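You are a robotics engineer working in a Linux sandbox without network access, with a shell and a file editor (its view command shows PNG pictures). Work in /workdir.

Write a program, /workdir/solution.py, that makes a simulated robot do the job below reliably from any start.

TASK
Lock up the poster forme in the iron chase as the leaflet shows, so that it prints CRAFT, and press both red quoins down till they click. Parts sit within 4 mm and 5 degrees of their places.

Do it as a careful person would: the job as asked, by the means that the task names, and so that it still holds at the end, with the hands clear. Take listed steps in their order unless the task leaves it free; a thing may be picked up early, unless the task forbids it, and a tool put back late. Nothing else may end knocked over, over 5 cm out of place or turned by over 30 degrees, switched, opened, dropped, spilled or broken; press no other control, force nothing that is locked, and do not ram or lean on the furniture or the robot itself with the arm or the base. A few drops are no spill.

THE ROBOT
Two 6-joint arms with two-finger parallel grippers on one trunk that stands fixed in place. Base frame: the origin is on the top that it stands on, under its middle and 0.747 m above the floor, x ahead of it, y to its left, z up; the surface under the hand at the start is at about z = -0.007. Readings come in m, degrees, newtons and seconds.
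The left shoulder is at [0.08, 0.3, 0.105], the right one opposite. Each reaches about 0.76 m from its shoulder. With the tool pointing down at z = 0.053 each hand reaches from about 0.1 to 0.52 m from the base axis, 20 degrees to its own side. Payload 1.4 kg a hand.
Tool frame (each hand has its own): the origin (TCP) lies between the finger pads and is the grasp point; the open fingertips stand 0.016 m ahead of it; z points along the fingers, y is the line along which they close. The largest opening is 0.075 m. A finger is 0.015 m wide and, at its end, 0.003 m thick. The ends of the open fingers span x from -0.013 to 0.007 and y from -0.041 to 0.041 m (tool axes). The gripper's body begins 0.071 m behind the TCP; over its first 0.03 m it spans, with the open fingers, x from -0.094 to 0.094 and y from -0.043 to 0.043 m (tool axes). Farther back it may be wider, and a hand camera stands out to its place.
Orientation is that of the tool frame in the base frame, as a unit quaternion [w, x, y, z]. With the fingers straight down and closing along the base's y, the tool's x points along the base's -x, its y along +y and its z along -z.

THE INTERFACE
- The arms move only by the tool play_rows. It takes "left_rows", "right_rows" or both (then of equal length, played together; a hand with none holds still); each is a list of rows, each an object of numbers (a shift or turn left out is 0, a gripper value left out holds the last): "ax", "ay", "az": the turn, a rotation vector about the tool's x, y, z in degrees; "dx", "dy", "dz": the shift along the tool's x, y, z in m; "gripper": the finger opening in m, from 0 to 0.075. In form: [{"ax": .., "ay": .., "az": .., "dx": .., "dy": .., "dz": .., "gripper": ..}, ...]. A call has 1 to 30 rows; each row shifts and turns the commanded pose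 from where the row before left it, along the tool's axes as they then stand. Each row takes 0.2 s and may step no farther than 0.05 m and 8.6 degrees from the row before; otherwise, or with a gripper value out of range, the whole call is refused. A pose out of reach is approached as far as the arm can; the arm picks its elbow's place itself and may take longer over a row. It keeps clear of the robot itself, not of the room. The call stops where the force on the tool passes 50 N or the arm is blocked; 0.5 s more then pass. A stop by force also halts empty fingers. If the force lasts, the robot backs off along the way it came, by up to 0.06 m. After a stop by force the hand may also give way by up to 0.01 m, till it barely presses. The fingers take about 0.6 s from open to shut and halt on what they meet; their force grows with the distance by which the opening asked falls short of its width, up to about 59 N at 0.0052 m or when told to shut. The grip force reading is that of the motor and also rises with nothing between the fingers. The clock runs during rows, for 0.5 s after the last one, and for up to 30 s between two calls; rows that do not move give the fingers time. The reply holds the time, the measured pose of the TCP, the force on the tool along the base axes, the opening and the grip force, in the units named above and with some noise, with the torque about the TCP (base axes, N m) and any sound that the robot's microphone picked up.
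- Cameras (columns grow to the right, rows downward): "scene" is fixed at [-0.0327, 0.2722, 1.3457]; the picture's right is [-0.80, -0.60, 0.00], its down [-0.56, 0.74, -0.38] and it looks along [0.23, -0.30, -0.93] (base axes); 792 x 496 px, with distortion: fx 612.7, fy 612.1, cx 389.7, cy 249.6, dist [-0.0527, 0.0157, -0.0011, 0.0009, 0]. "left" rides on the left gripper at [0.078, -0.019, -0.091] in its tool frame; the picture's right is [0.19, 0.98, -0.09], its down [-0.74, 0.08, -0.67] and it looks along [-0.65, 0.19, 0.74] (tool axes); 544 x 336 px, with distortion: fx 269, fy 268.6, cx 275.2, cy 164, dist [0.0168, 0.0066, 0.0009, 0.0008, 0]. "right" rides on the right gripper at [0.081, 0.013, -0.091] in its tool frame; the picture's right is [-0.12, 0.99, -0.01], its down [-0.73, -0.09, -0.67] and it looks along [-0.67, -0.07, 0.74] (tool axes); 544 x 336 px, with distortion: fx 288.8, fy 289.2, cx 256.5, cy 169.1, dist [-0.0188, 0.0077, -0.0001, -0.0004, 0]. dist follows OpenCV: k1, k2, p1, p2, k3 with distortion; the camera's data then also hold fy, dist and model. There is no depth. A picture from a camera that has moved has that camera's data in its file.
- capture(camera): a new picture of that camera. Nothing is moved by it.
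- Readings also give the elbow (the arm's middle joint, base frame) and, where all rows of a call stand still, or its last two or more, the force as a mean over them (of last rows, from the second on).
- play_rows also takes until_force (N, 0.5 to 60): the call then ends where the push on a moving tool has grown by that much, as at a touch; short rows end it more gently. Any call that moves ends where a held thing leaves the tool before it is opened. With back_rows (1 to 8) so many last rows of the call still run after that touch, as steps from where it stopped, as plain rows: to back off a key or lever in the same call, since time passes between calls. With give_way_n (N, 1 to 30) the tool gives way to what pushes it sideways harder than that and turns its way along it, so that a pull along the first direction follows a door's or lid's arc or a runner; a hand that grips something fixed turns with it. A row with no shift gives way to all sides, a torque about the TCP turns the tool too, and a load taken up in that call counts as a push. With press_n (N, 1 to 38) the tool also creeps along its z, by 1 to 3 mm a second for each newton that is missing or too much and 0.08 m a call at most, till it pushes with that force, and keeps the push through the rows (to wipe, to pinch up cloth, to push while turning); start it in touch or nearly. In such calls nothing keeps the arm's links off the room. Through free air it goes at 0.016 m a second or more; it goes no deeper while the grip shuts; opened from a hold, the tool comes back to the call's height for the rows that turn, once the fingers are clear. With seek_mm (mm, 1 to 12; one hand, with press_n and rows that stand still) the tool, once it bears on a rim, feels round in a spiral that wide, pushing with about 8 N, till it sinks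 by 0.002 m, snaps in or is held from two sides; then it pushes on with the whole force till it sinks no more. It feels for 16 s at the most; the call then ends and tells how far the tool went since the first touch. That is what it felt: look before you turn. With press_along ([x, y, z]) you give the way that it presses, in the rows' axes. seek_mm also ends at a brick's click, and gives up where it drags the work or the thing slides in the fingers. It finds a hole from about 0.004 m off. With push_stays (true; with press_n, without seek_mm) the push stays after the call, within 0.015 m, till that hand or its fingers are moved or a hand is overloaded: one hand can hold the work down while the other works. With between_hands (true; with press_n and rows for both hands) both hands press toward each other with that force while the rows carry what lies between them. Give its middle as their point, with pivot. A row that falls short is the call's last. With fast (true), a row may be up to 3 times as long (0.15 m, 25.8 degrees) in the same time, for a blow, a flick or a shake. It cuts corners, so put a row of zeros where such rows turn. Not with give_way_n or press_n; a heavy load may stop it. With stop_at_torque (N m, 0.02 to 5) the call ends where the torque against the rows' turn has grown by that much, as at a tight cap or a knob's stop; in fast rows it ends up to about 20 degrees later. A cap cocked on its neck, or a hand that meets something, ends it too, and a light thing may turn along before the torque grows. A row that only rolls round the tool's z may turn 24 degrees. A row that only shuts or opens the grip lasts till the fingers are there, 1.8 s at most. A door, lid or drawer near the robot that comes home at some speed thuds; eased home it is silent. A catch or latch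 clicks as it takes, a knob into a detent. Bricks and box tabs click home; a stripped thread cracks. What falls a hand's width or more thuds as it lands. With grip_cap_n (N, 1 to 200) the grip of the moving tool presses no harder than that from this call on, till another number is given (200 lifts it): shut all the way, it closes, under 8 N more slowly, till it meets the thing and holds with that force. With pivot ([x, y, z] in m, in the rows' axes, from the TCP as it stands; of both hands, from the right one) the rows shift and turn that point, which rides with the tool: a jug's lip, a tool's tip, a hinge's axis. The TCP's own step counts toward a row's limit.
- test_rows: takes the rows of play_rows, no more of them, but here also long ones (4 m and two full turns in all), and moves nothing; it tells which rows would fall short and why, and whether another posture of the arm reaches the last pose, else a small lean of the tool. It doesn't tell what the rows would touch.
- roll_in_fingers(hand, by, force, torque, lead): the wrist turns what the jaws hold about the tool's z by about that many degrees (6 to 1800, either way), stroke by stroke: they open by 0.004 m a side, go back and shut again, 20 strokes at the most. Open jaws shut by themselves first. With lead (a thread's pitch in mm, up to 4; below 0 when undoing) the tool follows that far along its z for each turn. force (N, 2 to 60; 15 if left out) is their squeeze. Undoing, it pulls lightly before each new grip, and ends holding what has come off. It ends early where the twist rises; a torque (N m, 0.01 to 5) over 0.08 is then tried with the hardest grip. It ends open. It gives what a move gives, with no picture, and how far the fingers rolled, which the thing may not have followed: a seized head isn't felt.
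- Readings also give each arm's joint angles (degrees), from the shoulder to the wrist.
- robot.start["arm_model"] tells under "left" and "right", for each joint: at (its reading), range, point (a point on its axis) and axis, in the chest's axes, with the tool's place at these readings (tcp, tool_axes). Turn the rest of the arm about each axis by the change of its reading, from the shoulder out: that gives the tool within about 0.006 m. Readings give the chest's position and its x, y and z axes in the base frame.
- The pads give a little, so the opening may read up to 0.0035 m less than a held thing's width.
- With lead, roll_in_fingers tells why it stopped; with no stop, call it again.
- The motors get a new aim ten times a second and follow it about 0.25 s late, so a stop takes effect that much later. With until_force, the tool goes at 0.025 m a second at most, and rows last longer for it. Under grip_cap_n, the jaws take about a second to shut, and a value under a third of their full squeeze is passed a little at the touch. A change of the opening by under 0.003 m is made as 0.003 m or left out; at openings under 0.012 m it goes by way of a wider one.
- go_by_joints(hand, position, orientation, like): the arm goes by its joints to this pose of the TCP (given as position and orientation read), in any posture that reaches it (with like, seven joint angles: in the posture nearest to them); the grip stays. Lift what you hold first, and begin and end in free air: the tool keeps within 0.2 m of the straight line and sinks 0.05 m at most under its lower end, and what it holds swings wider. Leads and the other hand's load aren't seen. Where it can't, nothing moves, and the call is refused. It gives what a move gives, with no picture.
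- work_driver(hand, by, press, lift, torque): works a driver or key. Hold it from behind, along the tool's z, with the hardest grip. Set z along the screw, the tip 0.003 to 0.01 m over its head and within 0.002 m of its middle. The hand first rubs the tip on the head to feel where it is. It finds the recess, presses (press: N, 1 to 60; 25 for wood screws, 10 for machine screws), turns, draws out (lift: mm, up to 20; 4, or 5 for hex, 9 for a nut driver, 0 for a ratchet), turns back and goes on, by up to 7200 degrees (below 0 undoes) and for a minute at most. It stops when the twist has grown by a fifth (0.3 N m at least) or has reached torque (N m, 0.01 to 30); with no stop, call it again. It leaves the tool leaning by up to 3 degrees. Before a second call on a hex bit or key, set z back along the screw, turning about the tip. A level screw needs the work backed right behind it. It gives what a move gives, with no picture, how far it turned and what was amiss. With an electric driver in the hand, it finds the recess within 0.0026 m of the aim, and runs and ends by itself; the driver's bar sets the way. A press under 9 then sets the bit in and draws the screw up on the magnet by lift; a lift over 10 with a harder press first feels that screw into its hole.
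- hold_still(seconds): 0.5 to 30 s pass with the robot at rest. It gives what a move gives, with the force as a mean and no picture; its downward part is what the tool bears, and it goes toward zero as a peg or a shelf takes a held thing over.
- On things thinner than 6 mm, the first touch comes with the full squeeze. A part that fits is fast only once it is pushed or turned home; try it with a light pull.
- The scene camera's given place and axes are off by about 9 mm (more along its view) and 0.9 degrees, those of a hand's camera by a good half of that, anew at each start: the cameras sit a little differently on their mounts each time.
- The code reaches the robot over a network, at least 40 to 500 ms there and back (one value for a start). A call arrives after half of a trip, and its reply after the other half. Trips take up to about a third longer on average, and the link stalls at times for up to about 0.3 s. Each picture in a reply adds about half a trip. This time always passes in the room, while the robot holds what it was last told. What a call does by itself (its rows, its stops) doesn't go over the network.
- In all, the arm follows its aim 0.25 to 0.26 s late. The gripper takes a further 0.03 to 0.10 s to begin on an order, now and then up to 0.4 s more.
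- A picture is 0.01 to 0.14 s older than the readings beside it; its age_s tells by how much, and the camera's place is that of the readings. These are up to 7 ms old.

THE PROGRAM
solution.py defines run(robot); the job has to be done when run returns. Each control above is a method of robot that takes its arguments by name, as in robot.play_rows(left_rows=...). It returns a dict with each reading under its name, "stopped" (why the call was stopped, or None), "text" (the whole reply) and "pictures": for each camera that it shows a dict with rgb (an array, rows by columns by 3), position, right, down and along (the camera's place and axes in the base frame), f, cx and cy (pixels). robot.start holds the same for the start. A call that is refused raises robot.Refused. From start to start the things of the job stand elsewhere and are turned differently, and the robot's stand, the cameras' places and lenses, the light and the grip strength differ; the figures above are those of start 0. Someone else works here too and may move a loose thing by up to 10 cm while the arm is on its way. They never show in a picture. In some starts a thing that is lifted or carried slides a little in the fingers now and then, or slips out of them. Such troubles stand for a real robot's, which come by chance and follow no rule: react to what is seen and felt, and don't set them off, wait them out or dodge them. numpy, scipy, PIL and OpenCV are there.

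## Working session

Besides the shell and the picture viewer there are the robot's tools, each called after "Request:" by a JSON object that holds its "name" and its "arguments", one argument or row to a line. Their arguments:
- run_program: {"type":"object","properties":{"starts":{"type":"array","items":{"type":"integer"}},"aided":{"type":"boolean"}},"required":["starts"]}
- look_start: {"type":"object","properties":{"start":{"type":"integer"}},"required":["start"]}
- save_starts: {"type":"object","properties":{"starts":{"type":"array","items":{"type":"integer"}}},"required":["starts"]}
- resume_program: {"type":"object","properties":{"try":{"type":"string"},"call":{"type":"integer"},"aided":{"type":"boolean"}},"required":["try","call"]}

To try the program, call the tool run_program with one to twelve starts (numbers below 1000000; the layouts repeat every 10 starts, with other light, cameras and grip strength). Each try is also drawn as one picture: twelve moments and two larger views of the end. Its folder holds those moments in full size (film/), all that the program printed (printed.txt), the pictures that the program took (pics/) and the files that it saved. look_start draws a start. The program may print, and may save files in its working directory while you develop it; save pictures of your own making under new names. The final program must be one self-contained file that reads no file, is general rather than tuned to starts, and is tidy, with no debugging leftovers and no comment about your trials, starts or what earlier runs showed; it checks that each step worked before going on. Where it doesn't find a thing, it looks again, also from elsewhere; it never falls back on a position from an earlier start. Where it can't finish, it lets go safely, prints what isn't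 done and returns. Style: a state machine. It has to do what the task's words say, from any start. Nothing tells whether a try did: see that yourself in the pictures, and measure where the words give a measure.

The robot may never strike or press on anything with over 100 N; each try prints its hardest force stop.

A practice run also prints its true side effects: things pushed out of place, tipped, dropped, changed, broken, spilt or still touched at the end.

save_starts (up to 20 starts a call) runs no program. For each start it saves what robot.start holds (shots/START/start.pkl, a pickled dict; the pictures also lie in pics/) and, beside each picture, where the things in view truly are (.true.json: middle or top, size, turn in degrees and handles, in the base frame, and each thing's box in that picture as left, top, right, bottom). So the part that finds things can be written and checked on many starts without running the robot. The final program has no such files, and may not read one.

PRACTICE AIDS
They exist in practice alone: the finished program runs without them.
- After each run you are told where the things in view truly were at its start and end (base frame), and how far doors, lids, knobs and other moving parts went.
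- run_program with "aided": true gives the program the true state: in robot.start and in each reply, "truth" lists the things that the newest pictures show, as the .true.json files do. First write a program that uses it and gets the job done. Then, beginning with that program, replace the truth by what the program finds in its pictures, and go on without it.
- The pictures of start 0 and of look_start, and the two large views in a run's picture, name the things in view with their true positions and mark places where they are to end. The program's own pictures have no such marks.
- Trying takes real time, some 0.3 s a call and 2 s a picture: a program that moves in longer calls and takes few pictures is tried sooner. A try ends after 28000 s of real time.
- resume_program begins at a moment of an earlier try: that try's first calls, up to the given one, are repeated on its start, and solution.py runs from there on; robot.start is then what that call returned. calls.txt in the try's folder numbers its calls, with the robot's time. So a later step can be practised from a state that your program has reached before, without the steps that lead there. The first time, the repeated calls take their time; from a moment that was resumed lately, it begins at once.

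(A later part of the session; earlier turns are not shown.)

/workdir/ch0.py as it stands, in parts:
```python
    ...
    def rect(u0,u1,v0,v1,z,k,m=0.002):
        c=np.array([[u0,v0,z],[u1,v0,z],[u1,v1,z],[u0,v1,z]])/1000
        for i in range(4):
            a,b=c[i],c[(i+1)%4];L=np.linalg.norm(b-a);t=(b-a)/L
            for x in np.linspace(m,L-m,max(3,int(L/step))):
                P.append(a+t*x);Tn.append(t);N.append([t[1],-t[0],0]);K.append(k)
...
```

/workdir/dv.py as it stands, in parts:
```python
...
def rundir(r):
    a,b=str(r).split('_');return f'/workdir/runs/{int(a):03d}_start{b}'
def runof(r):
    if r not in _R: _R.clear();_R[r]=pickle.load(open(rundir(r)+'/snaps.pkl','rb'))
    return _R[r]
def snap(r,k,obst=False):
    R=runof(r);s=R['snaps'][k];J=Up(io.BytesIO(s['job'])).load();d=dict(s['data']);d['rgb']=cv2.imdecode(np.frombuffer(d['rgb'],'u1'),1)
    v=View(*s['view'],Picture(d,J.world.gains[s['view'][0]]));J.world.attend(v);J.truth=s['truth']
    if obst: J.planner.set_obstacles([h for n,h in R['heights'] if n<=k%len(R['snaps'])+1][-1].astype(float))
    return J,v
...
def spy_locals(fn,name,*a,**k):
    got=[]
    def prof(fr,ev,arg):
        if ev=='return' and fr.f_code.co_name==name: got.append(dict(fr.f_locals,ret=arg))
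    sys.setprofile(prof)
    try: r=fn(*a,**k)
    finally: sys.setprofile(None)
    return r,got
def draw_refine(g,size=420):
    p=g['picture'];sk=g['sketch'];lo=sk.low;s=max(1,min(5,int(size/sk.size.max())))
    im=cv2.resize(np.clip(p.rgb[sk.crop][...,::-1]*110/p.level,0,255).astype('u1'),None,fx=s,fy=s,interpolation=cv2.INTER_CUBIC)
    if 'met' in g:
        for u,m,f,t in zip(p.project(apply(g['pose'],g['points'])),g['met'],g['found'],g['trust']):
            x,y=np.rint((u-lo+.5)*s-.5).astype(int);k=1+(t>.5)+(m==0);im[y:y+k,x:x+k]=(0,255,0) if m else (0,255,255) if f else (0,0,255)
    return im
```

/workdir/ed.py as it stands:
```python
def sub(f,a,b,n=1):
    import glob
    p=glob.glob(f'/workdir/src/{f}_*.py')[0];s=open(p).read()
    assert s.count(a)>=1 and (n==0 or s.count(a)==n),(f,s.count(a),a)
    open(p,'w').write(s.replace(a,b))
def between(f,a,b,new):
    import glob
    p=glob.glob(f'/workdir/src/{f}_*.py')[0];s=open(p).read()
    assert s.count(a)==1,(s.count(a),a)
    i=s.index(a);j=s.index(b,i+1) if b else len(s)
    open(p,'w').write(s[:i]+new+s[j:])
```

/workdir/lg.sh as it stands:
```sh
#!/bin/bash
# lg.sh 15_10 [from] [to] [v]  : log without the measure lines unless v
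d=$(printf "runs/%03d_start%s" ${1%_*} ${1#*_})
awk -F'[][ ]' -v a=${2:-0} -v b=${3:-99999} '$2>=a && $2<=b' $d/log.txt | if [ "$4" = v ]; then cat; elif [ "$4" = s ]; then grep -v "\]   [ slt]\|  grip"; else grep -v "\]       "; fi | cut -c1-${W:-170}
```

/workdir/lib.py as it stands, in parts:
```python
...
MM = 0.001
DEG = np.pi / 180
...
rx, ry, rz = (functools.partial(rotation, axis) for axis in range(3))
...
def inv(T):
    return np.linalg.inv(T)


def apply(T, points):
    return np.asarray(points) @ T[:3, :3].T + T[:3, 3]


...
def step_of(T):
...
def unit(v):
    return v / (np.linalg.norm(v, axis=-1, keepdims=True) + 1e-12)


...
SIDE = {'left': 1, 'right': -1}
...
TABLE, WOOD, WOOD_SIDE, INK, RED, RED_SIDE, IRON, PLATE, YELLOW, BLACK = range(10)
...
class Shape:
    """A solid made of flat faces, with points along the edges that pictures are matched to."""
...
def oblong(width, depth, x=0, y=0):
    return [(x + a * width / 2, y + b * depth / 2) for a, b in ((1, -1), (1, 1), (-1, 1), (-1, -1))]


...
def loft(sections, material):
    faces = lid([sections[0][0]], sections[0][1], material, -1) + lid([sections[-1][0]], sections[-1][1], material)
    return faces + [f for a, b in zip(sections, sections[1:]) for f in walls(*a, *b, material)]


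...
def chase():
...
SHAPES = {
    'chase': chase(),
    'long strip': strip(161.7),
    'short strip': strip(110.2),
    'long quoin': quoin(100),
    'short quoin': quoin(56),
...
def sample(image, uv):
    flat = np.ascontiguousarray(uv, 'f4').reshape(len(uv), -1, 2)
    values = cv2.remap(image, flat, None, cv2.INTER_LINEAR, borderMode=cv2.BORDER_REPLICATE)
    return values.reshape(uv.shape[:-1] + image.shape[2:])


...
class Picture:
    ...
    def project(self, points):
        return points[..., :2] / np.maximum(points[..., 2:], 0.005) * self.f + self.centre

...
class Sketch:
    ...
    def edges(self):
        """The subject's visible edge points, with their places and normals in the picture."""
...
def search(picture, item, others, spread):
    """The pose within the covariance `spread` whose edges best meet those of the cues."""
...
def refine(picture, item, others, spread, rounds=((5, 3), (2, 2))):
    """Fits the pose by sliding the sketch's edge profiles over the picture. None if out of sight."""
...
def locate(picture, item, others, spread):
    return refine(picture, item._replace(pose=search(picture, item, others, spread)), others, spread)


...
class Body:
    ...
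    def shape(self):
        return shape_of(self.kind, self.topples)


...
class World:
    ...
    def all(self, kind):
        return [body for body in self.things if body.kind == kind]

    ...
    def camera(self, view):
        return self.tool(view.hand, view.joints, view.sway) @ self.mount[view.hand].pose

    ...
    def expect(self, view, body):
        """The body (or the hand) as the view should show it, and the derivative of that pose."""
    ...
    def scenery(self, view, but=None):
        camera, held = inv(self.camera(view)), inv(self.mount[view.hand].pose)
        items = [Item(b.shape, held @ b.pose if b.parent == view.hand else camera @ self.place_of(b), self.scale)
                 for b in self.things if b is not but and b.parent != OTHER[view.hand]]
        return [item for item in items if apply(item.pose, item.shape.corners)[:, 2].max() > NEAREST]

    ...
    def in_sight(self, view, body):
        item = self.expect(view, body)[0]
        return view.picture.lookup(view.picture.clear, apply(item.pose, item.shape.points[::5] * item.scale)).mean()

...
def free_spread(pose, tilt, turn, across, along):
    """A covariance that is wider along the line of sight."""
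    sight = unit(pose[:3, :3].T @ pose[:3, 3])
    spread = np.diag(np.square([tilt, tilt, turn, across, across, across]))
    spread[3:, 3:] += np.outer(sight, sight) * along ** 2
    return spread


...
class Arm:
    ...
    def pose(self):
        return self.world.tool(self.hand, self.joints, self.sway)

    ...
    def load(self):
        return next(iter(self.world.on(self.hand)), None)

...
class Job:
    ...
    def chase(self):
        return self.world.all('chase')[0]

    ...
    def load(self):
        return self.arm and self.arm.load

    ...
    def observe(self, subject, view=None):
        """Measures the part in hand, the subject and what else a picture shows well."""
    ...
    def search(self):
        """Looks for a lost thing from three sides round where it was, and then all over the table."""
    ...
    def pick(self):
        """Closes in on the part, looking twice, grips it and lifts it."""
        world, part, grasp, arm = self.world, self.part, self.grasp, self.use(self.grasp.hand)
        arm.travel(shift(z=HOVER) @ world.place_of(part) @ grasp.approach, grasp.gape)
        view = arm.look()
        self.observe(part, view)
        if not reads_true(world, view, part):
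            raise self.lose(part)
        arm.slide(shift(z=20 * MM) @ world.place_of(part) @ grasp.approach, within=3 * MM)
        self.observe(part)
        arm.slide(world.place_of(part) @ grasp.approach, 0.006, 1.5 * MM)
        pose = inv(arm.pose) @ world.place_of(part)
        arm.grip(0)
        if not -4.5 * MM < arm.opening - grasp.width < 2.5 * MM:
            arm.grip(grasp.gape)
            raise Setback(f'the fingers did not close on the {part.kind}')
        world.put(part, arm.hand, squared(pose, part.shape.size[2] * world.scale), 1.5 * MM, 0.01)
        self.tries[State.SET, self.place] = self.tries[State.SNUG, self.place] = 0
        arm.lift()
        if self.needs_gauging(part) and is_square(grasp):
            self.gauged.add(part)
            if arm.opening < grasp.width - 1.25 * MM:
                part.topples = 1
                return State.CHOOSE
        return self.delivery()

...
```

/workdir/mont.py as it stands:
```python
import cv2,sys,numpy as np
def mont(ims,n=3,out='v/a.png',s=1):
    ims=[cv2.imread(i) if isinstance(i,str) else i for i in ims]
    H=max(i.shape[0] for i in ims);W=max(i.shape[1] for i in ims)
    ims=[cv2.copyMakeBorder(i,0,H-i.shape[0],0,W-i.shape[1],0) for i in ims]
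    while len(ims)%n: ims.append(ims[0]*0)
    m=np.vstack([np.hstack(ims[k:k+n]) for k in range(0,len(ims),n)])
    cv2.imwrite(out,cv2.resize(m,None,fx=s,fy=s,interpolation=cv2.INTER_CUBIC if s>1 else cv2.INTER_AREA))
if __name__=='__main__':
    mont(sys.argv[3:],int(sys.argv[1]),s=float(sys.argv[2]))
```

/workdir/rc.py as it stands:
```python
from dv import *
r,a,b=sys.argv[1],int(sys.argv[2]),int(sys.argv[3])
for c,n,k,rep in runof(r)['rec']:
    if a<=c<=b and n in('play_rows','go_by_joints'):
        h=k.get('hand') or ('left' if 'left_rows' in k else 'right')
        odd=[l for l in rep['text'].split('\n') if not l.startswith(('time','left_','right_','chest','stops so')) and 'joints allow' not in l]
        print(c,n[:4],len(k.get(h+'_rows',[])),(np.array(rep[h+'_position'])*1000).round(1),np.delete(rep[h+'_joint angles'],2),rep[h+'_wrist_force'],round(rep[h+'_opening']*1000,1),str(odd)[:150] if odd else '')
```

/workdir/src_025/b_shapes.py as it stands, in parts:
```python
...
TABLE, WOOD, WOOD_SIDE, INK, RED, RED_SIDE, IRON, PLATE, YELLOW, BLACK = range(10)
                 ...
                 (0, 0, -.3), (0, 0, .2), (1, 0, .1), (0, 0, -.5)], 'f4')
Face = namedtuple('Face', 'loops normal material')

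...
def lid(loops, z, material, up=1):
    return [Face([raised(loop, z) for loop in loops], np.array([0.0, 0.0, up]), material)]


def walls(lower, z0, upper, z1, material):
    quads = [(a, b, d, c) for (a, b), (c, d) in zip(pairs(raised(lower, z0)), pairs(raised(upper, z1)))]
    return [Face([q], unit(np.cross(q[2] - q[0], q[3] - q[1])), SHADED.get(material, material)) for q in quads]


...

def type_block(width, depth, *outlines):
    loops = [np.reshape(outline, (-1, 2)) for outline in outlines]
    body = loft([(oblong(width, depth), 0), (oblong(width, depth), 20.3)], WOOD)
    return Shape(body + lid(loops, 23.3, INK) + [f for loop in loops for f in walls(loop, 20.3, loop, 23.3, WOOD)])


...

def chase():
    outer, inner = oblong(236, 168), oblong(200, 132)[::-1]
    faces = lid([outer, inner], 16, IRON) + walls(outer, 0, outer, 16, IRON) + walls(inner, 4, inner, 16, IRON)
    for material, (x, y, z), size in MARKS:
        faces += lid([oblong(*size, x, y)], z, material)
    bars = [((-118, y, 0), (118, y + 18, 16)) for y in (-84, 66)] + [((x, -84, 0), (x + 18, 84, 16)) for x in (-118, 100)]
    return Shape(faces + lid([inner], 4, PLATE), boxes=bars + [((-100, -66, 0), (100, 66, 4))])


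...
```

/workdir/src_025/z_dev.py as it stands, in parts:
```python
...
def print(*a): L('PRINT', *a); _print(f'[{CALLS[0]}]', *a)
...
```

```bash
cd /workdir && export OMP_NUM_THREADS=1 OPENBLAS_NUM_THREADS=1; cat > t24.py <<'E'
from dv import *
KEY={'arrow': 'arrow', 'long strip': 'long furn', 'short strip': 'short furn', 'long quoin': 'long wedge', 'short quoin': 'short wedge'}
import re
def inset(kind,d):
    L=SHAPES[kind].size[0]/MM
    if 'strip' in kind: return Shape(loft([(oblong(L-2*d, 17-2*d), d), (oblong(L-2*d, 17-2*d), 16-d)], WOOD))
    if 'quoin' in kind: return Shape(loft([(oblong(L-2*d, 15-2*d), d), (oblong(L-2*d, 20-2*d), 11), (oblong(L-2*d, 20-2*d), 22-d)], RED))
    return SHAPES[kind]
res=[]
for r in sys.argv[2:]:
    R=runof(r);log=open(rundir(r)+'/log.txt').read().split('\n');ks=[];n=9
    for l in log:
        if re.search(r'\] SET ',l): n=0
        elif re.search(r'\] [A-Z]+ ',l): n=9
        m=re.search(r'look #(\d+)',l)
        if m:
            n+=1
            if n<=2: ks.append((n,int(m.group(1))))
    for n,k in ks:
        J,v=snap(r,k);W=J.world;p=J.load
        if not p or not J.truth: continue
        prior=p.pose.copy()
        try: J.observe(J.chase,v)
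        except Setback: continue
        ch=[t for t in J.truth if 'chase' in t['name']];ts=[t for t in J.truth if KEY.get(p.kind,f' {p.kind.lower()} letter') in t['name']]
        if not ch or not ts: continue
        t=max(ts,key=lambda t:t['centre'][2]);C=J.chase.pose;cam=W.camera(v)
        mid=np.array([0,0,p.shape.size[2]/2*W.scale])
        true=apply(inv(cam),apply(C,np.array([0,0,.008*W.scale]))+C[:3,:3]@rz(ch[0]['yaw']*DEG).T@(np.array(t['centre'])-ch[0]['centre']))
        it=W.expect(v,p)[0];D=np.linalg.norm(true)
        row=dict(r=r,k=k,n=n,kind=p.kind,hand=v.hand,D=D,filt=np.linalg.norm(apply(it.pose,mid))-D,prior=np.linalg.norm(apply(inv(W.mount[v.hand].pose)@prior,mid))-D,size=t.get('size'),scale=W.scale,csize=ch[0].get('size'))
        for d in (0,.3):
            m=refine(v.picture,it._replace(shape=inset(p.kind,d)),W.scenery(v,p),free_spread(it.pose,.01,.01,.002,.01))
            row[d]=np.linalg.norm(apply(m.pose,mid))-D if m else np.nan
        res.append(row)
pickle.dump(res,open(sys.argv[1],'wb'))
E
python3 t24.py v/r1.pkl 24_31 24_33 24_35 24_36 24_37 20_30 29_209 & python3 t24.py v/r2.pkl 20_32 20_34 20_39 20_41 20_43 20_19 20_14; wait
cat > t25.py <<'E'
from dv import *
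res=sum([pickle.load(open(f,'rb')) for f in sys.argv[1:]],[])
for kind in SHAPES:
  for n in (1,2):
    a=np.array([[r['prior'],r['filt'],r[0],r[.3]] for r in res if r['kind']==kind and r['n']==n])/MM
    if len(a): print(f'{kind:12}',n,len(a),np.nanmedian(a,0).round(1),(1.48*np.nanmedian(np.abs(a-np.nanmedian(a,0)),0)).round(1))
print([(r['kind'],r['size'],round(r['scale'],3),r['csize']) for r in res[:22:2]])
E
python3 t25.py v/r1.pkl v/r2.pkl
```

```text
long strip   1 28 [ 1.9  2.4  2.4 -1.8] [1.1 1.1 1.3 1.3]
long strip   2 28 [ 2.7  2.3  2.5 -1.8] [1.3 1.3 1.4 1.2]
short strip  1 14 [ 1.8  1.5  1.6 -1.5] [1.2 0.7 0.7 0.7]
short strip  2 14 [ 1.8  1.9  1.9 -1.4] [0.6 0.8 0.7 0.8]
long quoin   1 15 [ 1.7  1.2  1.  -1.3] [0.8 1.6 1.1 1.1]
long quoin   2 15 [ 0.8  0.7  1.3 -1.4] [1.4 0.9 1.  1.5]
short quoin  1 16 [ 1.6  2.3  2.4 -1.2] [0.5 1.2 1.3 0.9]
short quoin  2 16 [ 2.1  2.2  2.2 -1.3] [1.7 1.1 1.2 0.7]
arrow        1 14 [1.3 1.  1.3 1.3] [0.8 0.5 0.5 0.5]
arrow        2 14 [1.2 1.1 1.1 1.1] [0.4 0.5 0.5 0.5]
T            1 14 [0.9 1.  1.  1. ] [1.2 1.  1.  1. ]
T            2 14 [0.9 0.7 1.1 1.1] [0.7 0.8 0.8 0.8]
F            1 14 [1.2 1.6 1.7 1.7] [0.4 0.6 0.5 0.5]
F            2 14 [1.7 1.2 1.4 1.4] [0.7 0.6 0.5 0.5]
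A            1 14 [1.3 0.9 1.  1. ] [0.3 0.2 0.3 0.3]
A            2 14 [1.  1.1 1.1 1.1] [0.5 0.4 0.3 0.3]
R            1 14 [0.9 0.7 0.7 0.7] [0.4 1.  0.8 0.8]
R            2 14 [0.6 0.3 0.4 0.4] [0.7 0.7 0.7 0.7]
C            1 14 [0.9 0.3 0.5 0.5] [0.8 0.2 0.5 0.5]
C            2 14 [0.4 0.5 0.4 0.4] [0.6 0.6 0.4 0.4]
[('long strip', [0.157, 0.017, 0.016], np.float64(0.962), [0.229, 0.163, 0.016]), ('T', [0.028, 0.049, 0.023], np.float64(0.962), [0.229, 0.163, 0.016]), ('F', [0.027, 0.049, 0.023], np.float64(0.962), [0.229, 0.163, 0.016]), ('A', [0.037, 0.049, 0.023], np.float64(0.962), [0.229, 0.163, 0.016]), ('R', [0.034, 0.049, 0.023], np.float64(0.962), [0.229, 0.163, 0.016]), ('C', [0.03, 0.049, 0.023], np.float64(0.963), [0.229, 0.163, 0.016]), ('arrow', [0.157, 0.025, 0.023], np.float64(0.962), [0.229, 0.163, 0.016]), ('long strip', [0.157, 0.017, 0.016], np.float64(0.962), [0.229, 0.163, 0.016]), ('short strip', [0.107, 0.017, 0.016], np.float64(0.962), [0.229, 0.163, 0.016]), ('short quoin', [0.019, 0.054, 0.021], np.float64(0.963), [0.229, 0.163, 0.016]), ('long quoin', [0.097, 0.019, 0.021], np.float64(0.962), [0.229, 0.163, 0.016])]
```

```bash
cd /workdir && export OMP_NUM_THREADS=1 OPENBLAS_NUM_THREADS=1; cat ed.py; cat > e9.py <<'E'
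from ed import *
between('b','def type_block','def chase():','''def block(sections, material):
    """A solid through oblong sections (length, width, height), drawn a hair small for its rounded edges."""
    top = sections[-1][2]
    return loft([(oblong(x - 2 * BEVEL, y - 2 * BEVEL), np.clip(z, BEVEL, top - BEVEL)) for x, y, z in sections], material)


def type_block(width, depth, *outlines):
    loops = [np.reshape(outline, (-1, 2)) for outline in outlines]
    body = block([(width, depth, 0), (width, depth, 20.3)], WOOD)
    return Shape(body + lid(loops, 23.3, INK) + [f for loop in loops for f in walls(loop, 20.3 - BEVEL, loop, 23.3, WOOD)])


def strip(length):
    return Shape(block([(length, 17, 0), (length, 17, 16)], WOOD))


def quoin(length):
    return Shape(block([(length, 15, 0), (length, 20, 11), (length, 20, 22)], RED))


''')
sub('b',"Face = namedtuple('Face', 'loops normal material')","BEVEL = 0.15\nFace = namedtuple('Face', 'loops normal material')")
sub('g',"grasp.width - 1.25 * MM","grasp.width - 0.95 * MM")
E
python3 e9.py; ./build.sh; grep -n "def chase" src/b_shapes.py
python3 t24.py v/r1.pkl 24_31 24_33 24_35 24_36 24_37 20_30 29_209 & python3 t24.py v/r2.pkl 20_32 20_34 20_39 20_41 20_43 20_19 20_14; wait; python3 t25.py v/r1.pkl v/r2.pkl | head -20 | grep " 2 "
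cat > t26.py <<'E'
import re,glob,numpy as np,collections
S=collections.defaultdict(list)
for d in sorted(glob.glob('runs/02[0489]_start*')):
    log=open(d+'/log.txt').read().split('\n');last=[];lk=None
    for l in log:
        m=re.search(r'look #(\d+)',l)
        if m: last=[];lk=m.group(1)
        m=re.search(r'\]\s+(.*?) in sup (\S+) n (\d+) mis (\S+) res (\S+) d \((.*?)\)',l)
        if m: last.append((m.group(1),float(m.group(2)),int(m.group(3)),float(m.group(5)),np.abs([float(x) for x in m.group(6).split()]).sum()))
        m=re.search(r'=> (\w+ \w+|arrow) \(',l)
        if m:
            kind={'head strip':'long strip','foot strip':'long strip','side strip':'short strip','side quoin':'short quoin','foot quoin':'long quoin'}.get(m.group(1),m.group(1).split()[-1])
            c=[x for x in last if x[0]==kind]
            if c: x=max(c,key=lambda x:x[4]);S[m.group(1)].append((x[1],x[2],x[3],d[6:8]+'_'+d[14:]+'#'+lk))
for k,v in S.items(): print(k,len(v),np.median([x[0] for x in v]),sorted(v)[:5])
E
python3 t26.py
```

```text
def sub(f,a,b,n=1):
    import glob
    p=glob.glob(f'/workdir/src/{f}_*.py')[0];s=open(p).read()
    assert s.count(a)>=1 and (n==0 or s.count(a)==n),(f,s.count(a),a)
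    open(p,'w').write(s.replace(a,b))
def between(f,a,b,new):
    import glob
    p=glob.glob(f'/workdir/src/{f}_*.py')[0];s=open(p).read()
    assert s.count(a)==1,(s.count(a),a)
    i=s.index(a);j=s.index(b,i+1) if b else len(s)
    open(p,'w').write(s[:i]+new+s[j:])
85:def chase():
long strip   2 28 [ 2.8  1.8  3.1 -1. ] [1.1 1.3 1.6 1.4]
short strip  2 14 [ 2.   1.2  2.  -1.3] [0.7 0.7 0.9 1.1]
long quoin   2 15 [ 1.   0.3  1.  -0.9] [1.1 0.5 0.8 1.1]
short quoin  2 16 [ 2.3  1.1  2.5 -1.3] [1.8 1.1 0.8 0.7]
arrow        2 14 [1.4 0.8 0.5 0.5] [0.4 0.5 0.5 0.5]
T            2 14 [1.  0.7 0.4 0.4] [0.7 0.6 1.1 1.1]
F            2 14 [1.8 0.8 0.4 0.4] [0.7 0.8 1.  1. ]
A            2 14 [1.2 0.7 0.4 0.4] [0.4 0.3 0.2 0.2]
R            2 14 [0.8 0.4 0.2 0.2] [0.7 0.7 0.7 0.7]
C            2 14 [ 0.6  0.1 -0.2 -0.2] [0.6 0.4 0.5 0.5]
head strip 59 0.99 [(0.79, 149, 0.18, '28_200#39'), (0.82, 170, 0.15, '28_205#39'), (0.82, 180, 0.16, '28_203#39'), (0.84, 166, 0.26, '24_31#37'), (0.87, 124, 0.29, '20_41#37')]
letter T 56 0.99 [(0.86, 193, 0.25, '20_33#47'), (0.87, 143, 0.28, '20_43#45'), (0.9, 223, 0.23, '20_34#49'), (0.91, 203, 0.2, '24_38#47'), (0.92, 189, 0.23, '20_14#47')]
letter F 56 0.96 [(0.8, 158, 0.36, '20_43#53'), (0.87, 261, 0.23, '28_200#57'), (0.88, 157, 0.31, '28_204#53'), (0.9, 213, 0.33, '24_33#53'), (0.92, 169, 0.29, '20_14#55')]
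letter A 56 0.96 [(0.84, 196, 0.38, '20_43#61'), (0.9, 335, 0.26, '28_207#65'), (0.91, 255, 0.18, '28_207#63'), (0.91, 262, 0.22, '24_35#65'), (0.91, 308, 0.28, '20_41#65')]
letter R 54 0.87 [(0.66, 166, 0.31, '20_31#71'), (0.73, 184, 0.25, '20_41#71'), (0.75, 226, 0.28, '28_201#69'), (0.76, 252, 0.41, '20_33#71'), (0.77, 189, 0.44, '20_19#69')]
letter C 55 0.95 [(0.87, 236, 0.23, '28_208#77'), (0.88, 310, 0.28, '28_200#81'), (0.9, 204, 0.34, '20_39#79'), (0.91, 212, 0.33, '24_36#81'), (0.91, 252, 0.29, '29_209#77')]
arrow 57 0.97 [(0.71, 247, 0.24, '20_41#89'), (0.79, 338, 0.17, '28_205#99'), (0.79, 364, 0.23, '20_14#87'), (0.82, 308, 0.19, '24_36#91'), (0.85, 308, 0.2, '28_200#89')]
foot strip 59 0.99 [(0.81, 62, 0.34, '24_33#97'), (0.85, 82, 0.27, '24_35#101'), (0.85, 116, 0.26, '20_41#98'), (0.88, 197, 0.14, '28_205#107'), (0.89, 128, 0.27, '28_202#97')]
side strip 57 0.99 [(0.86, 106, 0.42, '28_204#103'), (0.9, 133, 0.4, '29_209#121'), (0.91, 176, 0.29, '28_209#135'), (0.91, 208, 0.2, '20_30#109'), (0.95, 101, 0.32, '20_43#103')]
side quoin 55 0.96 [(0.74, 82, 0.47, '28_206#118'), (0.76, 113, 0.38, '20_34#116'), (0.77, 56, 0.58, '28_209#170'), (0.9, 83, 0.3, '24_37#118'), (0.9, 89, 0.45, '28_203#114')]
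foot quoin 55 0.99 [(0.65, 114, 0.74, '24_38#119'), (0.68, 127, 0.58, '28_206#119'), (0.73, 120, 0.58, '20_32#119'), (0.76, 142, 0.67, '28_206#117'), (0.81, 124, 0.66, '28_209#175')]
```

```bash
cd /workdir && export OMP_NUM_THREADS=1 OPENBLAS_NUM_THREADS=1; cat > t27.py <<'E'
from dv import *
ims=[]
for a in sys.argv[1:]:
    r,k,kind=a.split(':');kind={'s':'short quoin','l':'long quoin'}.get(kind,kind)
    J,v=snap(r,int(k));W=J.world;b=W.all(kind)[0]
    try: _,got=spy_locals(J.observe,'refine',J.chase,v)
    except Setback: print('lost');continue
    got=[g for g in got if g['item'].shape is b.shape]
    it=W.expect(v,b)[0];sp=np.diag(np.square([.2,.03,.02,.002,.002,.003]))
    m,g2=spy_locals(locate,'refine',v.picture,it,W.scenery(v,b),sp)
    s=step_of(inv(it.pose)@m.pose)
    print(a,[(round(float(g['ret'].support),2),round(float(g['ret'].residue),2)) for g in got],'free',round(m.support,2),round(m.residue,2),s[:3]/DEG,s[3:]/MM)
    for g in (got[-1],g2[-1]):
        im=draw_refine(g,340)[:260,:340];ims.append(np.pad(im,((0,260-im.shape[0]),(0,340-im.shape[1]),(0,0))))
mont(ims,4,'v/a.png')
E
python3 t27.py 28_206:117:l 28_206:118:s 28_206:119:l 20_34:116:s 24_38:119:l 20_32:119:l 28_209:175:l 28_209:170:s 20_31:71:R 28_201:69:R
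```

```text
28_206:117:l [(0.71, 0.71)] free 0.92 0.43 [ 6.81  -0.043  0.17 ] [-0.697  3.262  6.147]
28_206:118:s [(0.72, 0.46)] free 0.93 0.46 [ 0.195 -1.463  0.415] [-2.844  1.049  9.085]
28_206:119:l [(0.65, 0.68)] free 0.97 0.39 [ 2.232 -1.175  0.36 ] [-1.544  1.882  8.381]
20_34:116:s [(0.7, 0.38)] free 0.78 0.41 [-0.429 -0.525 -0.534] [ 0.035 -0.222  0.639]
24_38:119:l [(0.89, 0.62)] free 0.98 0.36 [-6.42   0.247 -0.205] [-1.437 -2.514  5.436]
20_32:119:l [(0.7, 0.65)] free 0.89 0.55 [-1.514 -0.798  0.05 ] [-1.173 -1.145  6.749]
28_209:175:l [(0.73, 0.7)] free 0.99 0.51 [-4.131  2.894  0.181] [-1.338 -1.741  3.654]
28_209:170:s [(0.81, 0.55)] free 0.93 0.44 [-8.718  1.095  1.039] [-0.041 -4.905  4.151]
20_31:71:R [(0.77, 0.31)] free 0.88 0.32 [-0.024  1.258 -0.153] [-0.251 -0.091 -1.163]
28_201:69:R [(0.72, 0.27)] free 0.7 0.27 [-0.159  0.261  0.117] [-0.052 -0.304 -0.606]
```

View /workdir/v/a.png

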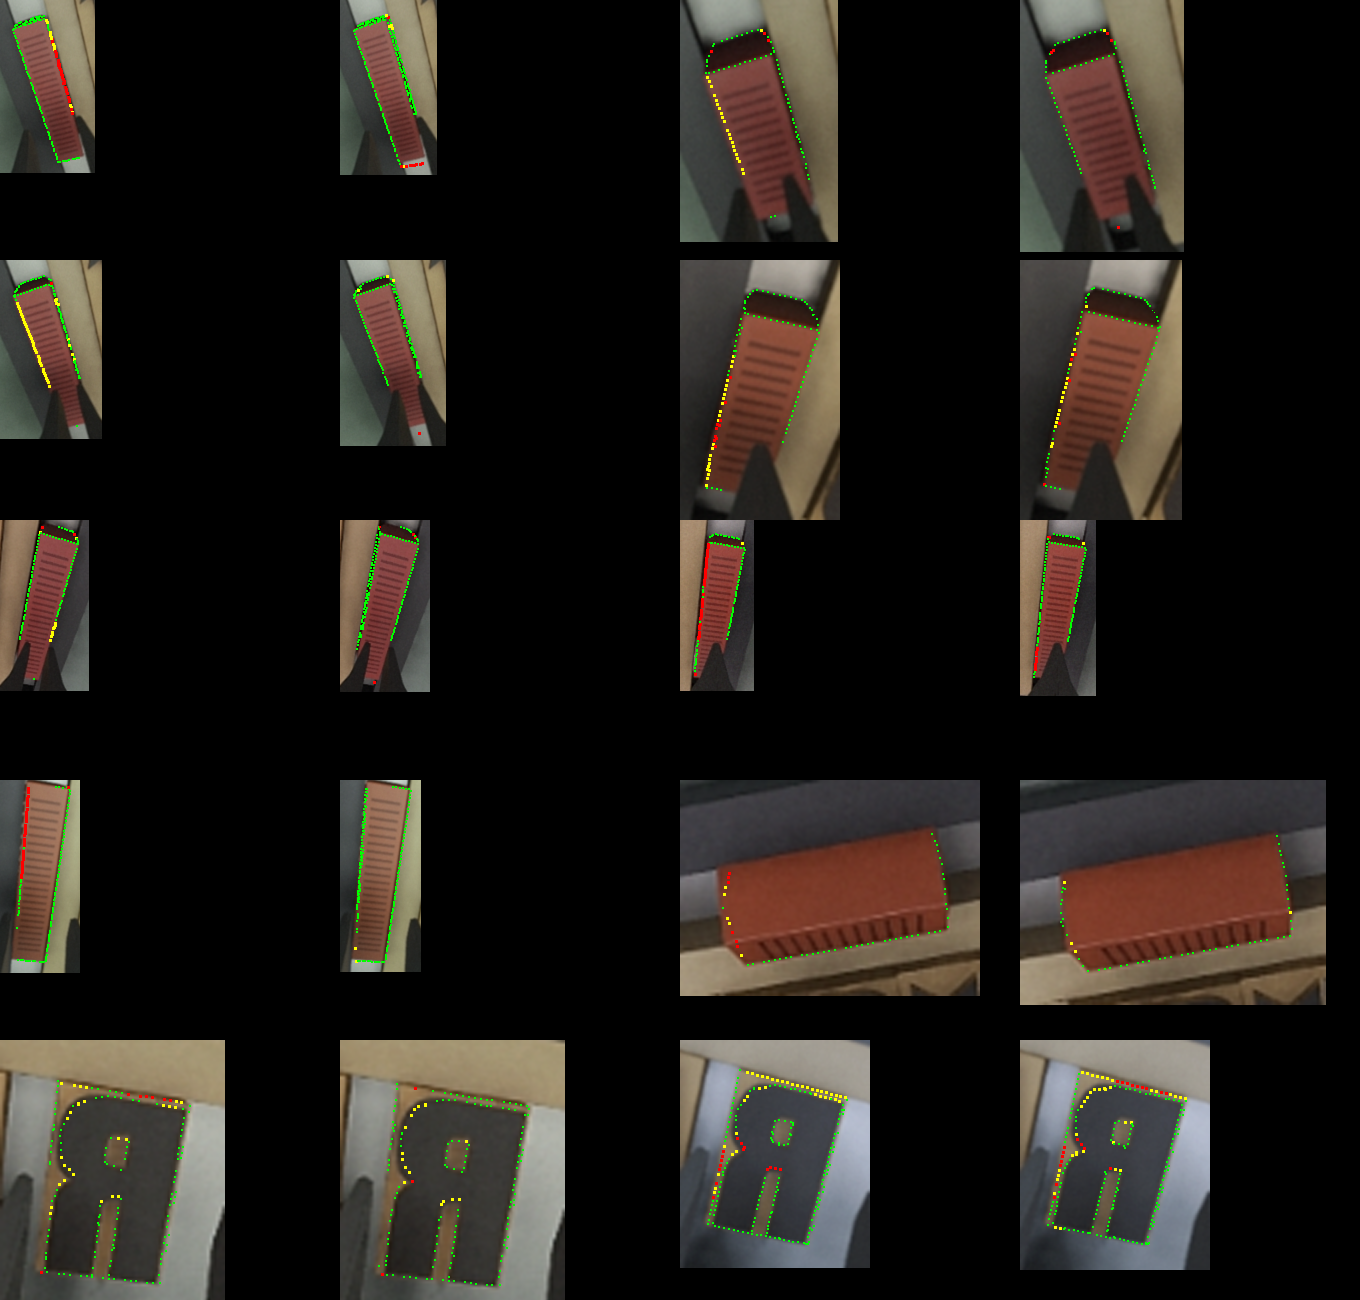

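```bash
cd /workdir && export OMP_NUM_THREADS=1 OPENBLAS_NUM_THREADS=1; cat > t28.py <<'E'
from dv import *
S=12;ims={k:[] for k in 'TFARC'}
x,y=np.meshgrid(np.arange(-22,22,1/S),np.arange(28,-28,-1/S))
for r in ('28_201','28_205','28_203','28_207'):
    n=len(runof(r)['snaps'])
    for k in range(40,90,1):
        J,v=snap(r,k);W=J.world
        for kind in ims:
            for b in W.all(kind):
                if b.parent in SIDE or W.in_sight(v,b)<.99: continue
                it=W.expect(v,b)[0]
                if it.pose[2,3]>.18 or -(unit(it.pose[:3,3])@it.pose[:3,2])<.9: continue
                m=locate(v.picture,it,W.scenery(v,b),free_spread(it.pose,.003,.02,.002,.0001))
                if m and m.support>.75:
                    uv=v.picture.project(apply(m.pose,np.dstack([x,y,0*x+23.3])*MM*m.scale))
                    im=sample(v.picture.rgb,uv);ims[kind].append(im/im.mean()*100)
pickle.dump({k:np.mean(v,0) for k,v in ims.items()},open('v/rect.pkl','wb'));print({k:len(v) for k,v in ims.items()})
E
cat > t29.py <<'E'
from dv import *
S=12;out=[]
for k,im in pickle.load(open('v/rect.pkl','rb')).items():
    if k not in sys.argv[1]: continue
    im=np.ascontiguousarray(np.clip(im[...,::-1]*1.3,0,255).astype('u1'))
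    for f in SHAPES[k].faces:
        if f.normal[2]>.9 and f.material==INK:
            for l in f.loops: cv2.polylines(im,[np.rint((l[:,:2]/MM*(1,-1)+(22,28))*S).astype('i4')],True,(0,255,0),1)
    for t in range(-20,21,5):
        for u in range(-25,26,5): cv2.circle(im,((t+22)*S,(28-u)*S),1,(255,255,255) if t and u else (0,0,255),-1)
    out.append(im)
mont(out,3,'v/a.png')
E
python3 t28.py; python3 t29.py TFARC
```

```text
{'T': 14, 'F': 15, 'A': 8, 'R': 5, 'C': 6}
```

View /workdir/v/a.png

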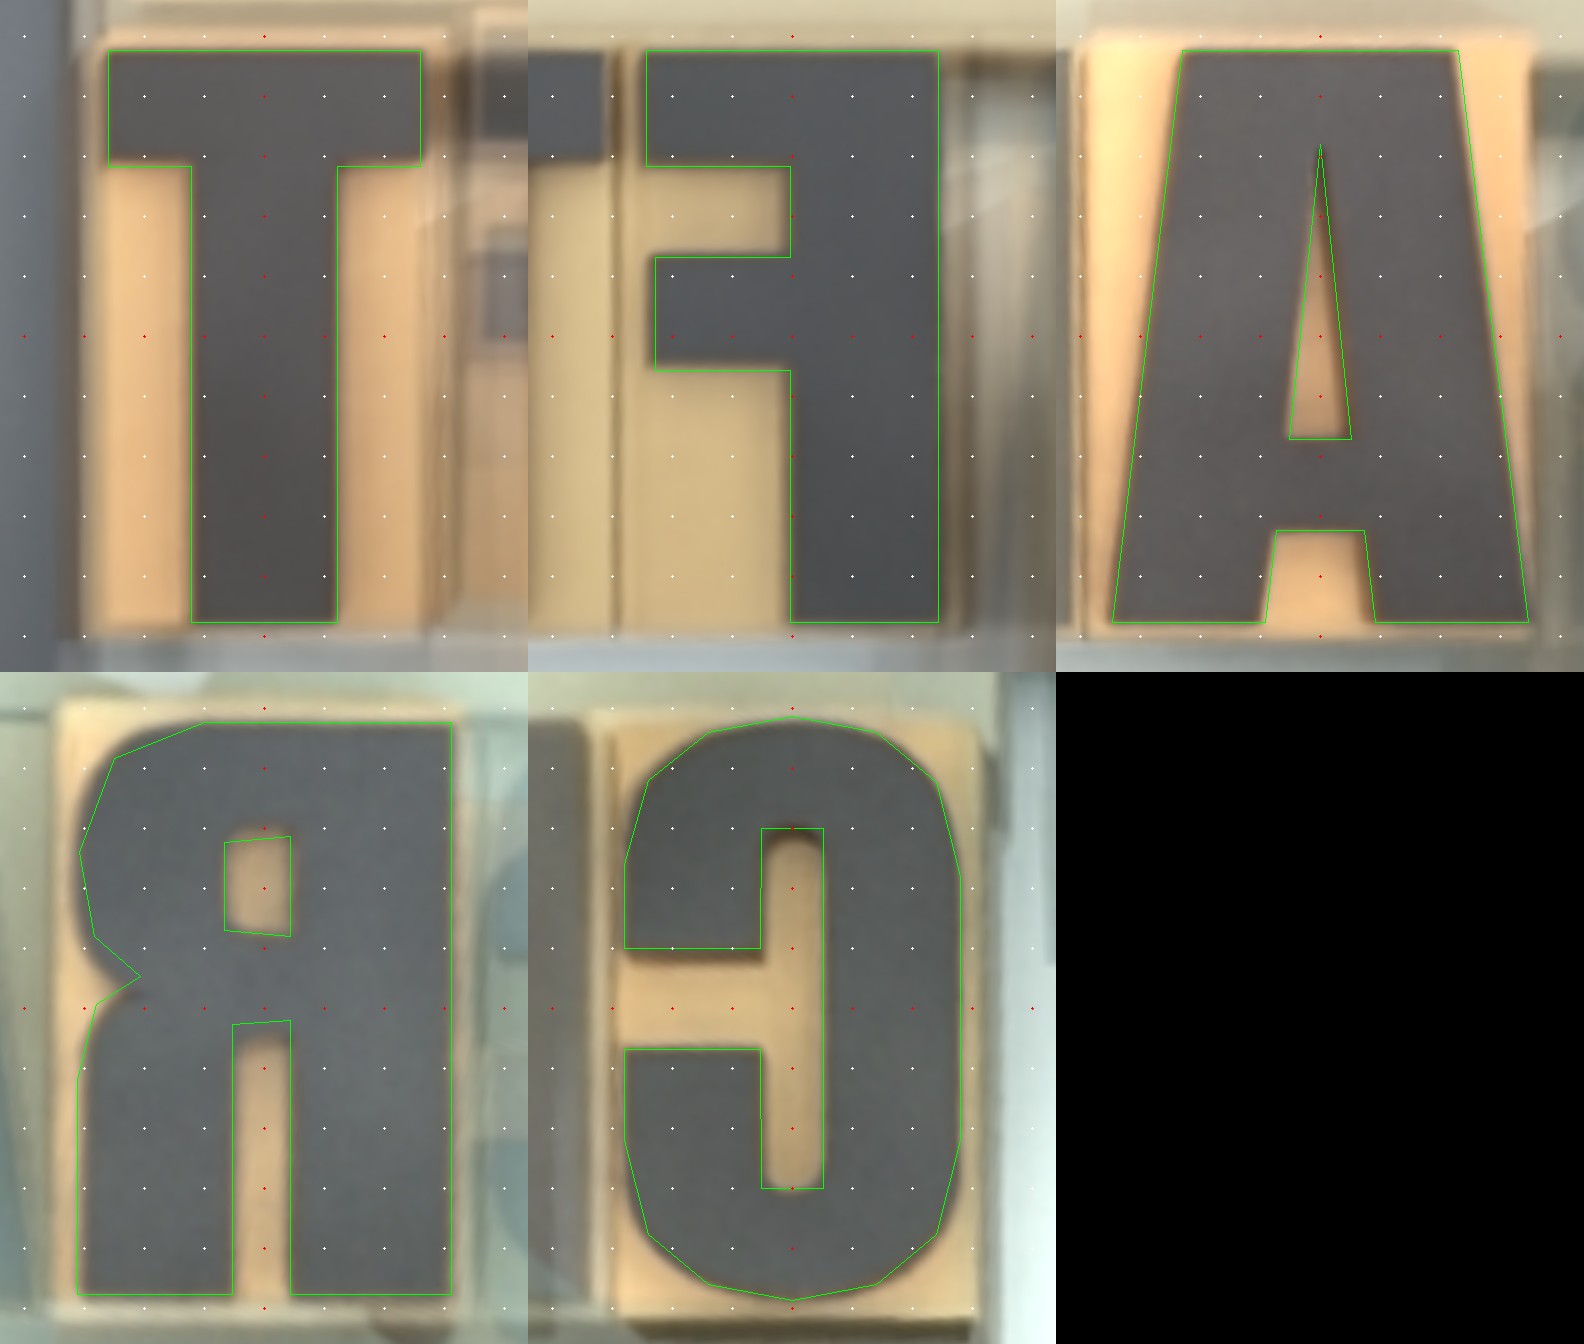

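```bash
cd /workdir && export OMP_NUM_THREADS=1 OPENBLAS_NUM_THREADS=1; ./lg.sh 28_200 0 9999 v | grep -E "\] [A-Z]+ |chase  sup" | awk '/chase  sup/{match($0,/d \([^)]*\)/);s=substr($0,RSTART+3,RLENGTH-4);split(s,a," ");if(a[1]*a[1]+a[2]*a[2]>6)print last, $0;next}{last=$0}' | cut -c1-170; ./lg.sh 28_201 488 570; python3 rc.py 28_200 186 194; cat t20.py t21.py
```

```text
[136 270s] SET letter T cpu 64 [139 277s]       chase  sup 0.99 n 362 mis 0.00 res 0.31 d (-0.4 -2.6 -2.0) <-0.3 0.4 -0.0>
[384 646s] SET arrow cpu 86 [387 650s]       chase  sup 0.98 n 453 mis 0.02 res 0.37 d (1.1 -2.3 -0.1) <-0.0 -0.0 -0.1>
[384 646s] SET arrow cpu 86 [399 668s]       chase  sup 0.88 n 306 mis 0.02 res 0.30 d (-0.2 2.5 -0.3) <-0.0 -0.0 0.2>
[488 924s]   slide n=1 miss 1.0/3.0 (-0.8 0.4 -0.3) z (49.2) F [0.1, 0.2, -0.2]
[489 924s]   look #112 right (154.3 -375.8 48.9) <-65.2 -9.0 137.0 62.5 81.2 32.5>
[490 927s]   slide n=1 miss 0.9/1.5 (-0.3 -0.4 -0.7) z (29.2) F [0.1, 0.5, 0.8]
[491 928s]   grip (0.0 18.4)
[492 931s]   slide n=1 miss 1.5/inf (0.8 -1.1 -0.4) z (73.4) F [-0.6, -0.8, -0.8]
[492 931s] SET foot quoin cpu 85
[494 933s]   ! play_rows stopped in row 5 (right hand): the held thing left the tool; the commanded pose is now the measured one {'stopped in row 5 (right hand)': 'the he
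[495 934s] PRINT SET: the right arm stopped: stopped in row 5 (right hand): the held thing left the tool; the commanded pose is now the measured one
[495 934s] RECOVER foot quoin cpu 85
[495 934s] PRINT RECOVER: the long quoin is not where it was
[495 934s] RECOVER foot quoin cpu 85
[495 934s] SEARCH foot quoin cpu 85
[498 939s]   travel right (188.1 -315.4 113.0) err (-0.1 0.1 0.4)
[499 939s]   look #113 right (188.0 -315.4 113.4) <-11.2 -22.3 126.1 72.7 89.3 4.1>
[499 939s] SEARCH foot quoin cpu 85
[502 942s]   travel right (188.1 -315.4 113.0) err (-0.2 -0.1 0.4)
[503 942s]   look #114 right (187.9 -315.5 113.4) <-11.1 -22.2 126.1 72.7 89.3 4.2>
[503 942s] FALL long quoin score 0.71 topples 0 (184.8 -346.5 -0.9) yaw 85 tilt 1 TRUE 
[503 942s] SNUG foot strip cpu 91
[507 958s]   travel right (237.8 -250.3 59.6) err (0.2 1.2 0.2)
[508 958s]   look #115 right (237.8 -249.1 59.5) <57.7 -41.1 157.8 51.0 120.2 -105.0>
[509 961s]   slide n=1 miss 1.2/1.5 (-0.6 0.8 -0.6) z (49.6) F [0.1, -0.3, 0.0]
[510 964s]   slide n=1 miss 1.2/1.5 (-0.8 -0.1 -0.6) z (29.6) F [-0.6, 0.7, 1.7]
[516 975s] PRINT SNUG: the right hand is held up
[516 975s] RECOVER foot strip cpu 93
[517 977s]   slide n=1 miss 1.0/inf (-0.4 -0.6 0.7) z (75.2) F [0.6, 1.2, -1.6]
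[519 977s] PICK foot quoin cpu 94
[519 977s]   grasp right w 19.2 cost 2.2 tilt 16 at (184.1 -346.2 -0.1) 
[522 991s]   travel right (182.5 -363.3 74.0) err (-0.8 1.1 -0.4)
[523 991s]   look #116 right (181.7 -361.5 73.1) <-54.8 -10.5 132.3 67.7 79.3 39.7>
[524 994s]   slide n=1 miss 1.1/3.0 (-0.8 0.5 0.5) z (49.0) F [0.8, 0.4, 1.3]
[525 994s]   look #117 right (181.1 -362.8 49.6) <-55.5 -8.5 136.4 61.4 79.2 39.5>
[526 996s]   slide n=1 miss 0.9/1.5 (0.0 0.5 0.6) z (29.0) F [0.1, 0.5, 1.4]
[527 998s]   grip (0.0 18.6)
[528 1001s]   slide n=1 miss 1.7/inf (0.8 -0.7 -1.4) z (74.5) F [-0.5, -0.3, -1.3]
[528 1001s] SET foot quoin cpu 95
[531 1010s]   travel right (223.0 -133.0 82.3) err (0.2 1.8 -0.2)
[532 1010s]   look #118 right (223.3 -131.1 82.4) <58.4 11.2 107.8 70.6 98.0 -31.0>
[533 1013s]   slide n=1 miss 1.9/2.0 (0.5 1.8 0.1) z (54.4) F [1.3, -0.2, -0.1]
[534 1013s]   look #119 right (222.1 -130.9 54.6) <58.9 13.3 112.1 64.6 98.1 -31.3>
[535 1015s]   slide n=1 miss 1.0/1.0 (0.2 0.7 -0.5) z (52.3) F [0.1, -1.1, 0.3]
[536 1017s]   slide n=1 miss 0.9/2.0 (0.0 0.4 0.6) z (39.3) F [-0.3, 0.8, 0.1]
[537 1019s]   grip (23.2 23.4)
[538 1021s]   slide n=1 miss 1.1/inf (0.1 -0.3 -1.0) z (84.1) F [-0.2, -0.8, 0.0]
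[539 1021s]   look #120 right (221.3 -132.5 83.1) <58.8 11.4 107.8 71.4 98.3 -31.2>
[539 1021s]   => foot quoin (0.3 0.9 1.0)<-0.1> 
[539 1021s] PRESS side quoin cpu 96
[542 1027s]   travel right (285.9 -252.7 70.9) err (0.1 0.7 0.1)
[543 1027s]   look #121 right (285.9 -251.9 70.9) <9.3 1.8 116.6 58.2 89.4 8.9>
[545 1032s]   slide n=2 miss 0.9/1.0 (-0.6 -0.5 0.3) z (46.9) F [0.5, 0.6, -0.1]
[546 1034s]   slide n=1 miss 3.1/inf (-0.5 -0.2 3.0) z (38.9) F [0.7, -0.3, 5.7]
[547 1037s]   ! play_rows None {'right_still pressing with': 10}
[547 1037s]   press 10 (299.6 -253.1 32.4) [1.1, -0.2, 11.6]
[548 1039s]   ! play_rows None {'right_still pressing with': 18}
[548 1039s]   press 18 (299.5 -252.8 31.6) [0.4, -0.4, 18.4]
[549 1042s]   ! play_rows None {'right_still pressing with': 26, 'heard': 'snap'}
[549 1042s]   press 26 (299.2 -252.8 29.7) [-0.7, -0.6, 25.5]
[551 1045s]   slide n=1 miss 0.9/inf (-0.6 0.1 -0.4) z (85.5) F [0.0, 0.3, -0.2]
[551 1045s]   => side quoin (-0.2 -0.1 0.0)<-0.4> 
[551 1045s] PRESS foot quoin cpu 97
[554 1051s]   travel right (223.4 -151.2 70.8) err (-1.5 -0.0 -0.4)
[555 1051s]   look #122 right (221.9 -151.2 70.4) <50.3 -4.1 122.1 58.1 89.0 -40.1>
[557 1056s]   slide n=2 miss 0.8/1.0 (-0.5 -0.3 -0.4) z (46.8) F [0.6, 1.0, 0.4]
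[558 1058s]   slide n=1 miss 3.4/inf (-1.0 -0.6 3.2) z (38.8) F [-0.5, 0.1, 3.2]
[559 1060s]   ! play_rows None {'right_still pressing with': 10}
[559 1060s]   press 10 (225.6 -140.5 33.7) [0.1, 0.9, 10.1]
[560 1062s]   ! play_rows None {'right_still pressing with': 18}
[560 1062s]   press 18 (225.8 -140.6 33.1) [-2.2, 1.1, 18.6]
[561 1065s]   ! play_rows None {'right_still pressing with': 26, 'heard': 'snap'}
[561 1065s]   press 26 (225.4 -140.5 31.4) [-2.0, 2.0, 25.8]
[563 1068s]   slide n=1 miss 1.4/inf (-1.0 -0.9 -0.1) z (86.0) F [0.2, 0.4, -0.7]
[563 1068s]   => foot quoin (0.3 0.2 0.0)<0.0> 
[563 1068s] CHECK  cpu 97
[567 1079s]   travel right (249.1 -223.9 150.7) err (-3.0 0.8 -0.4)
[568 1079s]   look #123 right (246.4 -223.4 150.0) <-21.5 -35.0 137.1 68.9 53.9 101.1>
[568 1079s] LEAVE  cpu 98
[568 1079s] PRINT The forme is locked up.
[570 1086s]   travel right (212.0 -381.0 266.3) err (-1.5 -0.4 0.8)
[570 1086s] END head strip (-0.0 0.2 -0.3)<-0.1> ; letter T (0.3 0.3 0.1)<-0.3> ; letter F (0.2 0.4 0.1)<0.0> ; letter A (-0.1 0.1 0.1)<0.4> ; letter R (0.3 0.2 0.1)<0.7>
186 play 5 [ 14.5 120.2  24.4] [111.5 -18.3 142.5  46.   87.6 -44.4] [-0.9, -2.1, 0.4] 66.8 
187 play 5 [ 15.2 120.6  24.3] [111.  -18.6 142.7  45.8  87.1 -44.4] [-1.5, -1.3, 1.2] 66.8 
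188 play 5 [ 14.2 120.9  23.4] [111.1 -18.5 142.8  45.7  86.9 -44.4] [-1.9, -1.9, 0.8] 66.8 
189 go_b 0 [ 14.2 118.6  23.5] [110.8 -18.5 142.8  45.1  86.9 -44.4] [-1.2, -0.3, 0.2] 66.9 
190 play 8 [ 13.6 120.5  22.9] [111.2 -18.3 142.7  45.6  86.9 -44.4] [-1.1, -1.0, 0.4] 66.9 
191 play 5 [ 14.6 120.8  22.8] [111.  -18.3 142.8  45.6  86.9 -44.3] [-1.4, -1.0, 0.8] 66.9 
192 go_b 0 [ 13.9 118.9  23.1] [111.  -18.3 142.8  45.1  86.9 -44.4] [-0.4, -0.5, -0.3] 66.9 
193 go_b 0 [ 14.  118.6  23.2] [111.  -18.3 142.8  45.1  87.  -44.4] [-0.1, -0.1, 0.0] 66.9 
194 play 8 [ 15.3 118.9  68.7] [110.8 -21.6 134.2  57.   87.1 -44.7] [0.0, 0.4, -0.9] 66.9 
from dv import *
def gaps(hand,q):
    _,g=spy_locals(body_gap,'body_gap',hand,q);g=g[0];G=np.array(g['gaps'])-np.r_[GUARD_BALLS[:,3],MOTOR_BALLS[:,3]]
    L=links(hand,q);c=centres(L[6],HAND_BALLS);col=to_segment(c,SHOULDER[hand]*(1,1,0),SHOULDER[hand]*(1,1,.8))-.045-HAND_BALLS[:,3]
    return [(int(i),int(j),round(G[i,j]*1000)) for i,j in zip(*np.unravel_index(np.argsort(G,axis=None)[:3],G.shape))],(col.argmin(),round(col.min()*1000))
for r,c in (('20_30',212),('20_30',218),('25_40',int(sys.argv[1]))):
    k=max(i for i,s in enumerate(runof(r)['snaps']) if s['call']<c);J,v=snap(r,k)
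    rep=[x for x in runof(r)['rec'] if x[0]==c][0][3];q=inverse('left',tool_reading(rep,'left'));t=q+J.world.joint_error('left',q,0)
    print(r,c,np.degrees(q).round(),np.degrees(t).round(),'read',gaps('left',q),'true',gaps('left',t),rep['left_ft_torque'],rep['left_opening'])
    print('   base',(J.world.base['left'].pose[:3,3]*1000).round(),'guard',(centres(J.world.tool('left',q,0),GUARD_BALLS)*1000).round().astype(int).tolist())
from dv import *
D=pickle.load(open('fr.pkl','rb'));rows=[]
for r in D:
    W=snap(r,len(runof(r)['snaps'])-1)[0].world
    for m in D[r]:
        h,q=m['h'],m['q1'];t=q+W.joint_error(h,q,0)
        if body_gap(h,t)>.03: continue
        _,g=spy_locals(body_gap,'body_gap',h,t);G=np.array(g[0]['gaps'])-np.r_[GUARD_BALLS[:,3],MOTOR_BALLS[:,3]]
        tr=np.degrees(m['path'][-1]-q)
        rows.append((r,m['c'],h[0],np.abs(tr[3:]).max().round(1),np.degrees(t).round().astype(int).tolist(),' '.join(f'{i}/{j}:{G[i,j]*1000:.0f}' for i,j in zip(*np.unravel_index(np.argsort(G,axis=None)[:6],G.shape)) if G[i,j]<.036)))
last=None
for x in rows:
    key=(x[0],x[3]>1.2,tuple(np.array(x[4])//6))
    if key!=last and (x[3]>1.2 or int(x[5].split()[0].split(':')[1])<22): print(*x)
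    last=key
```

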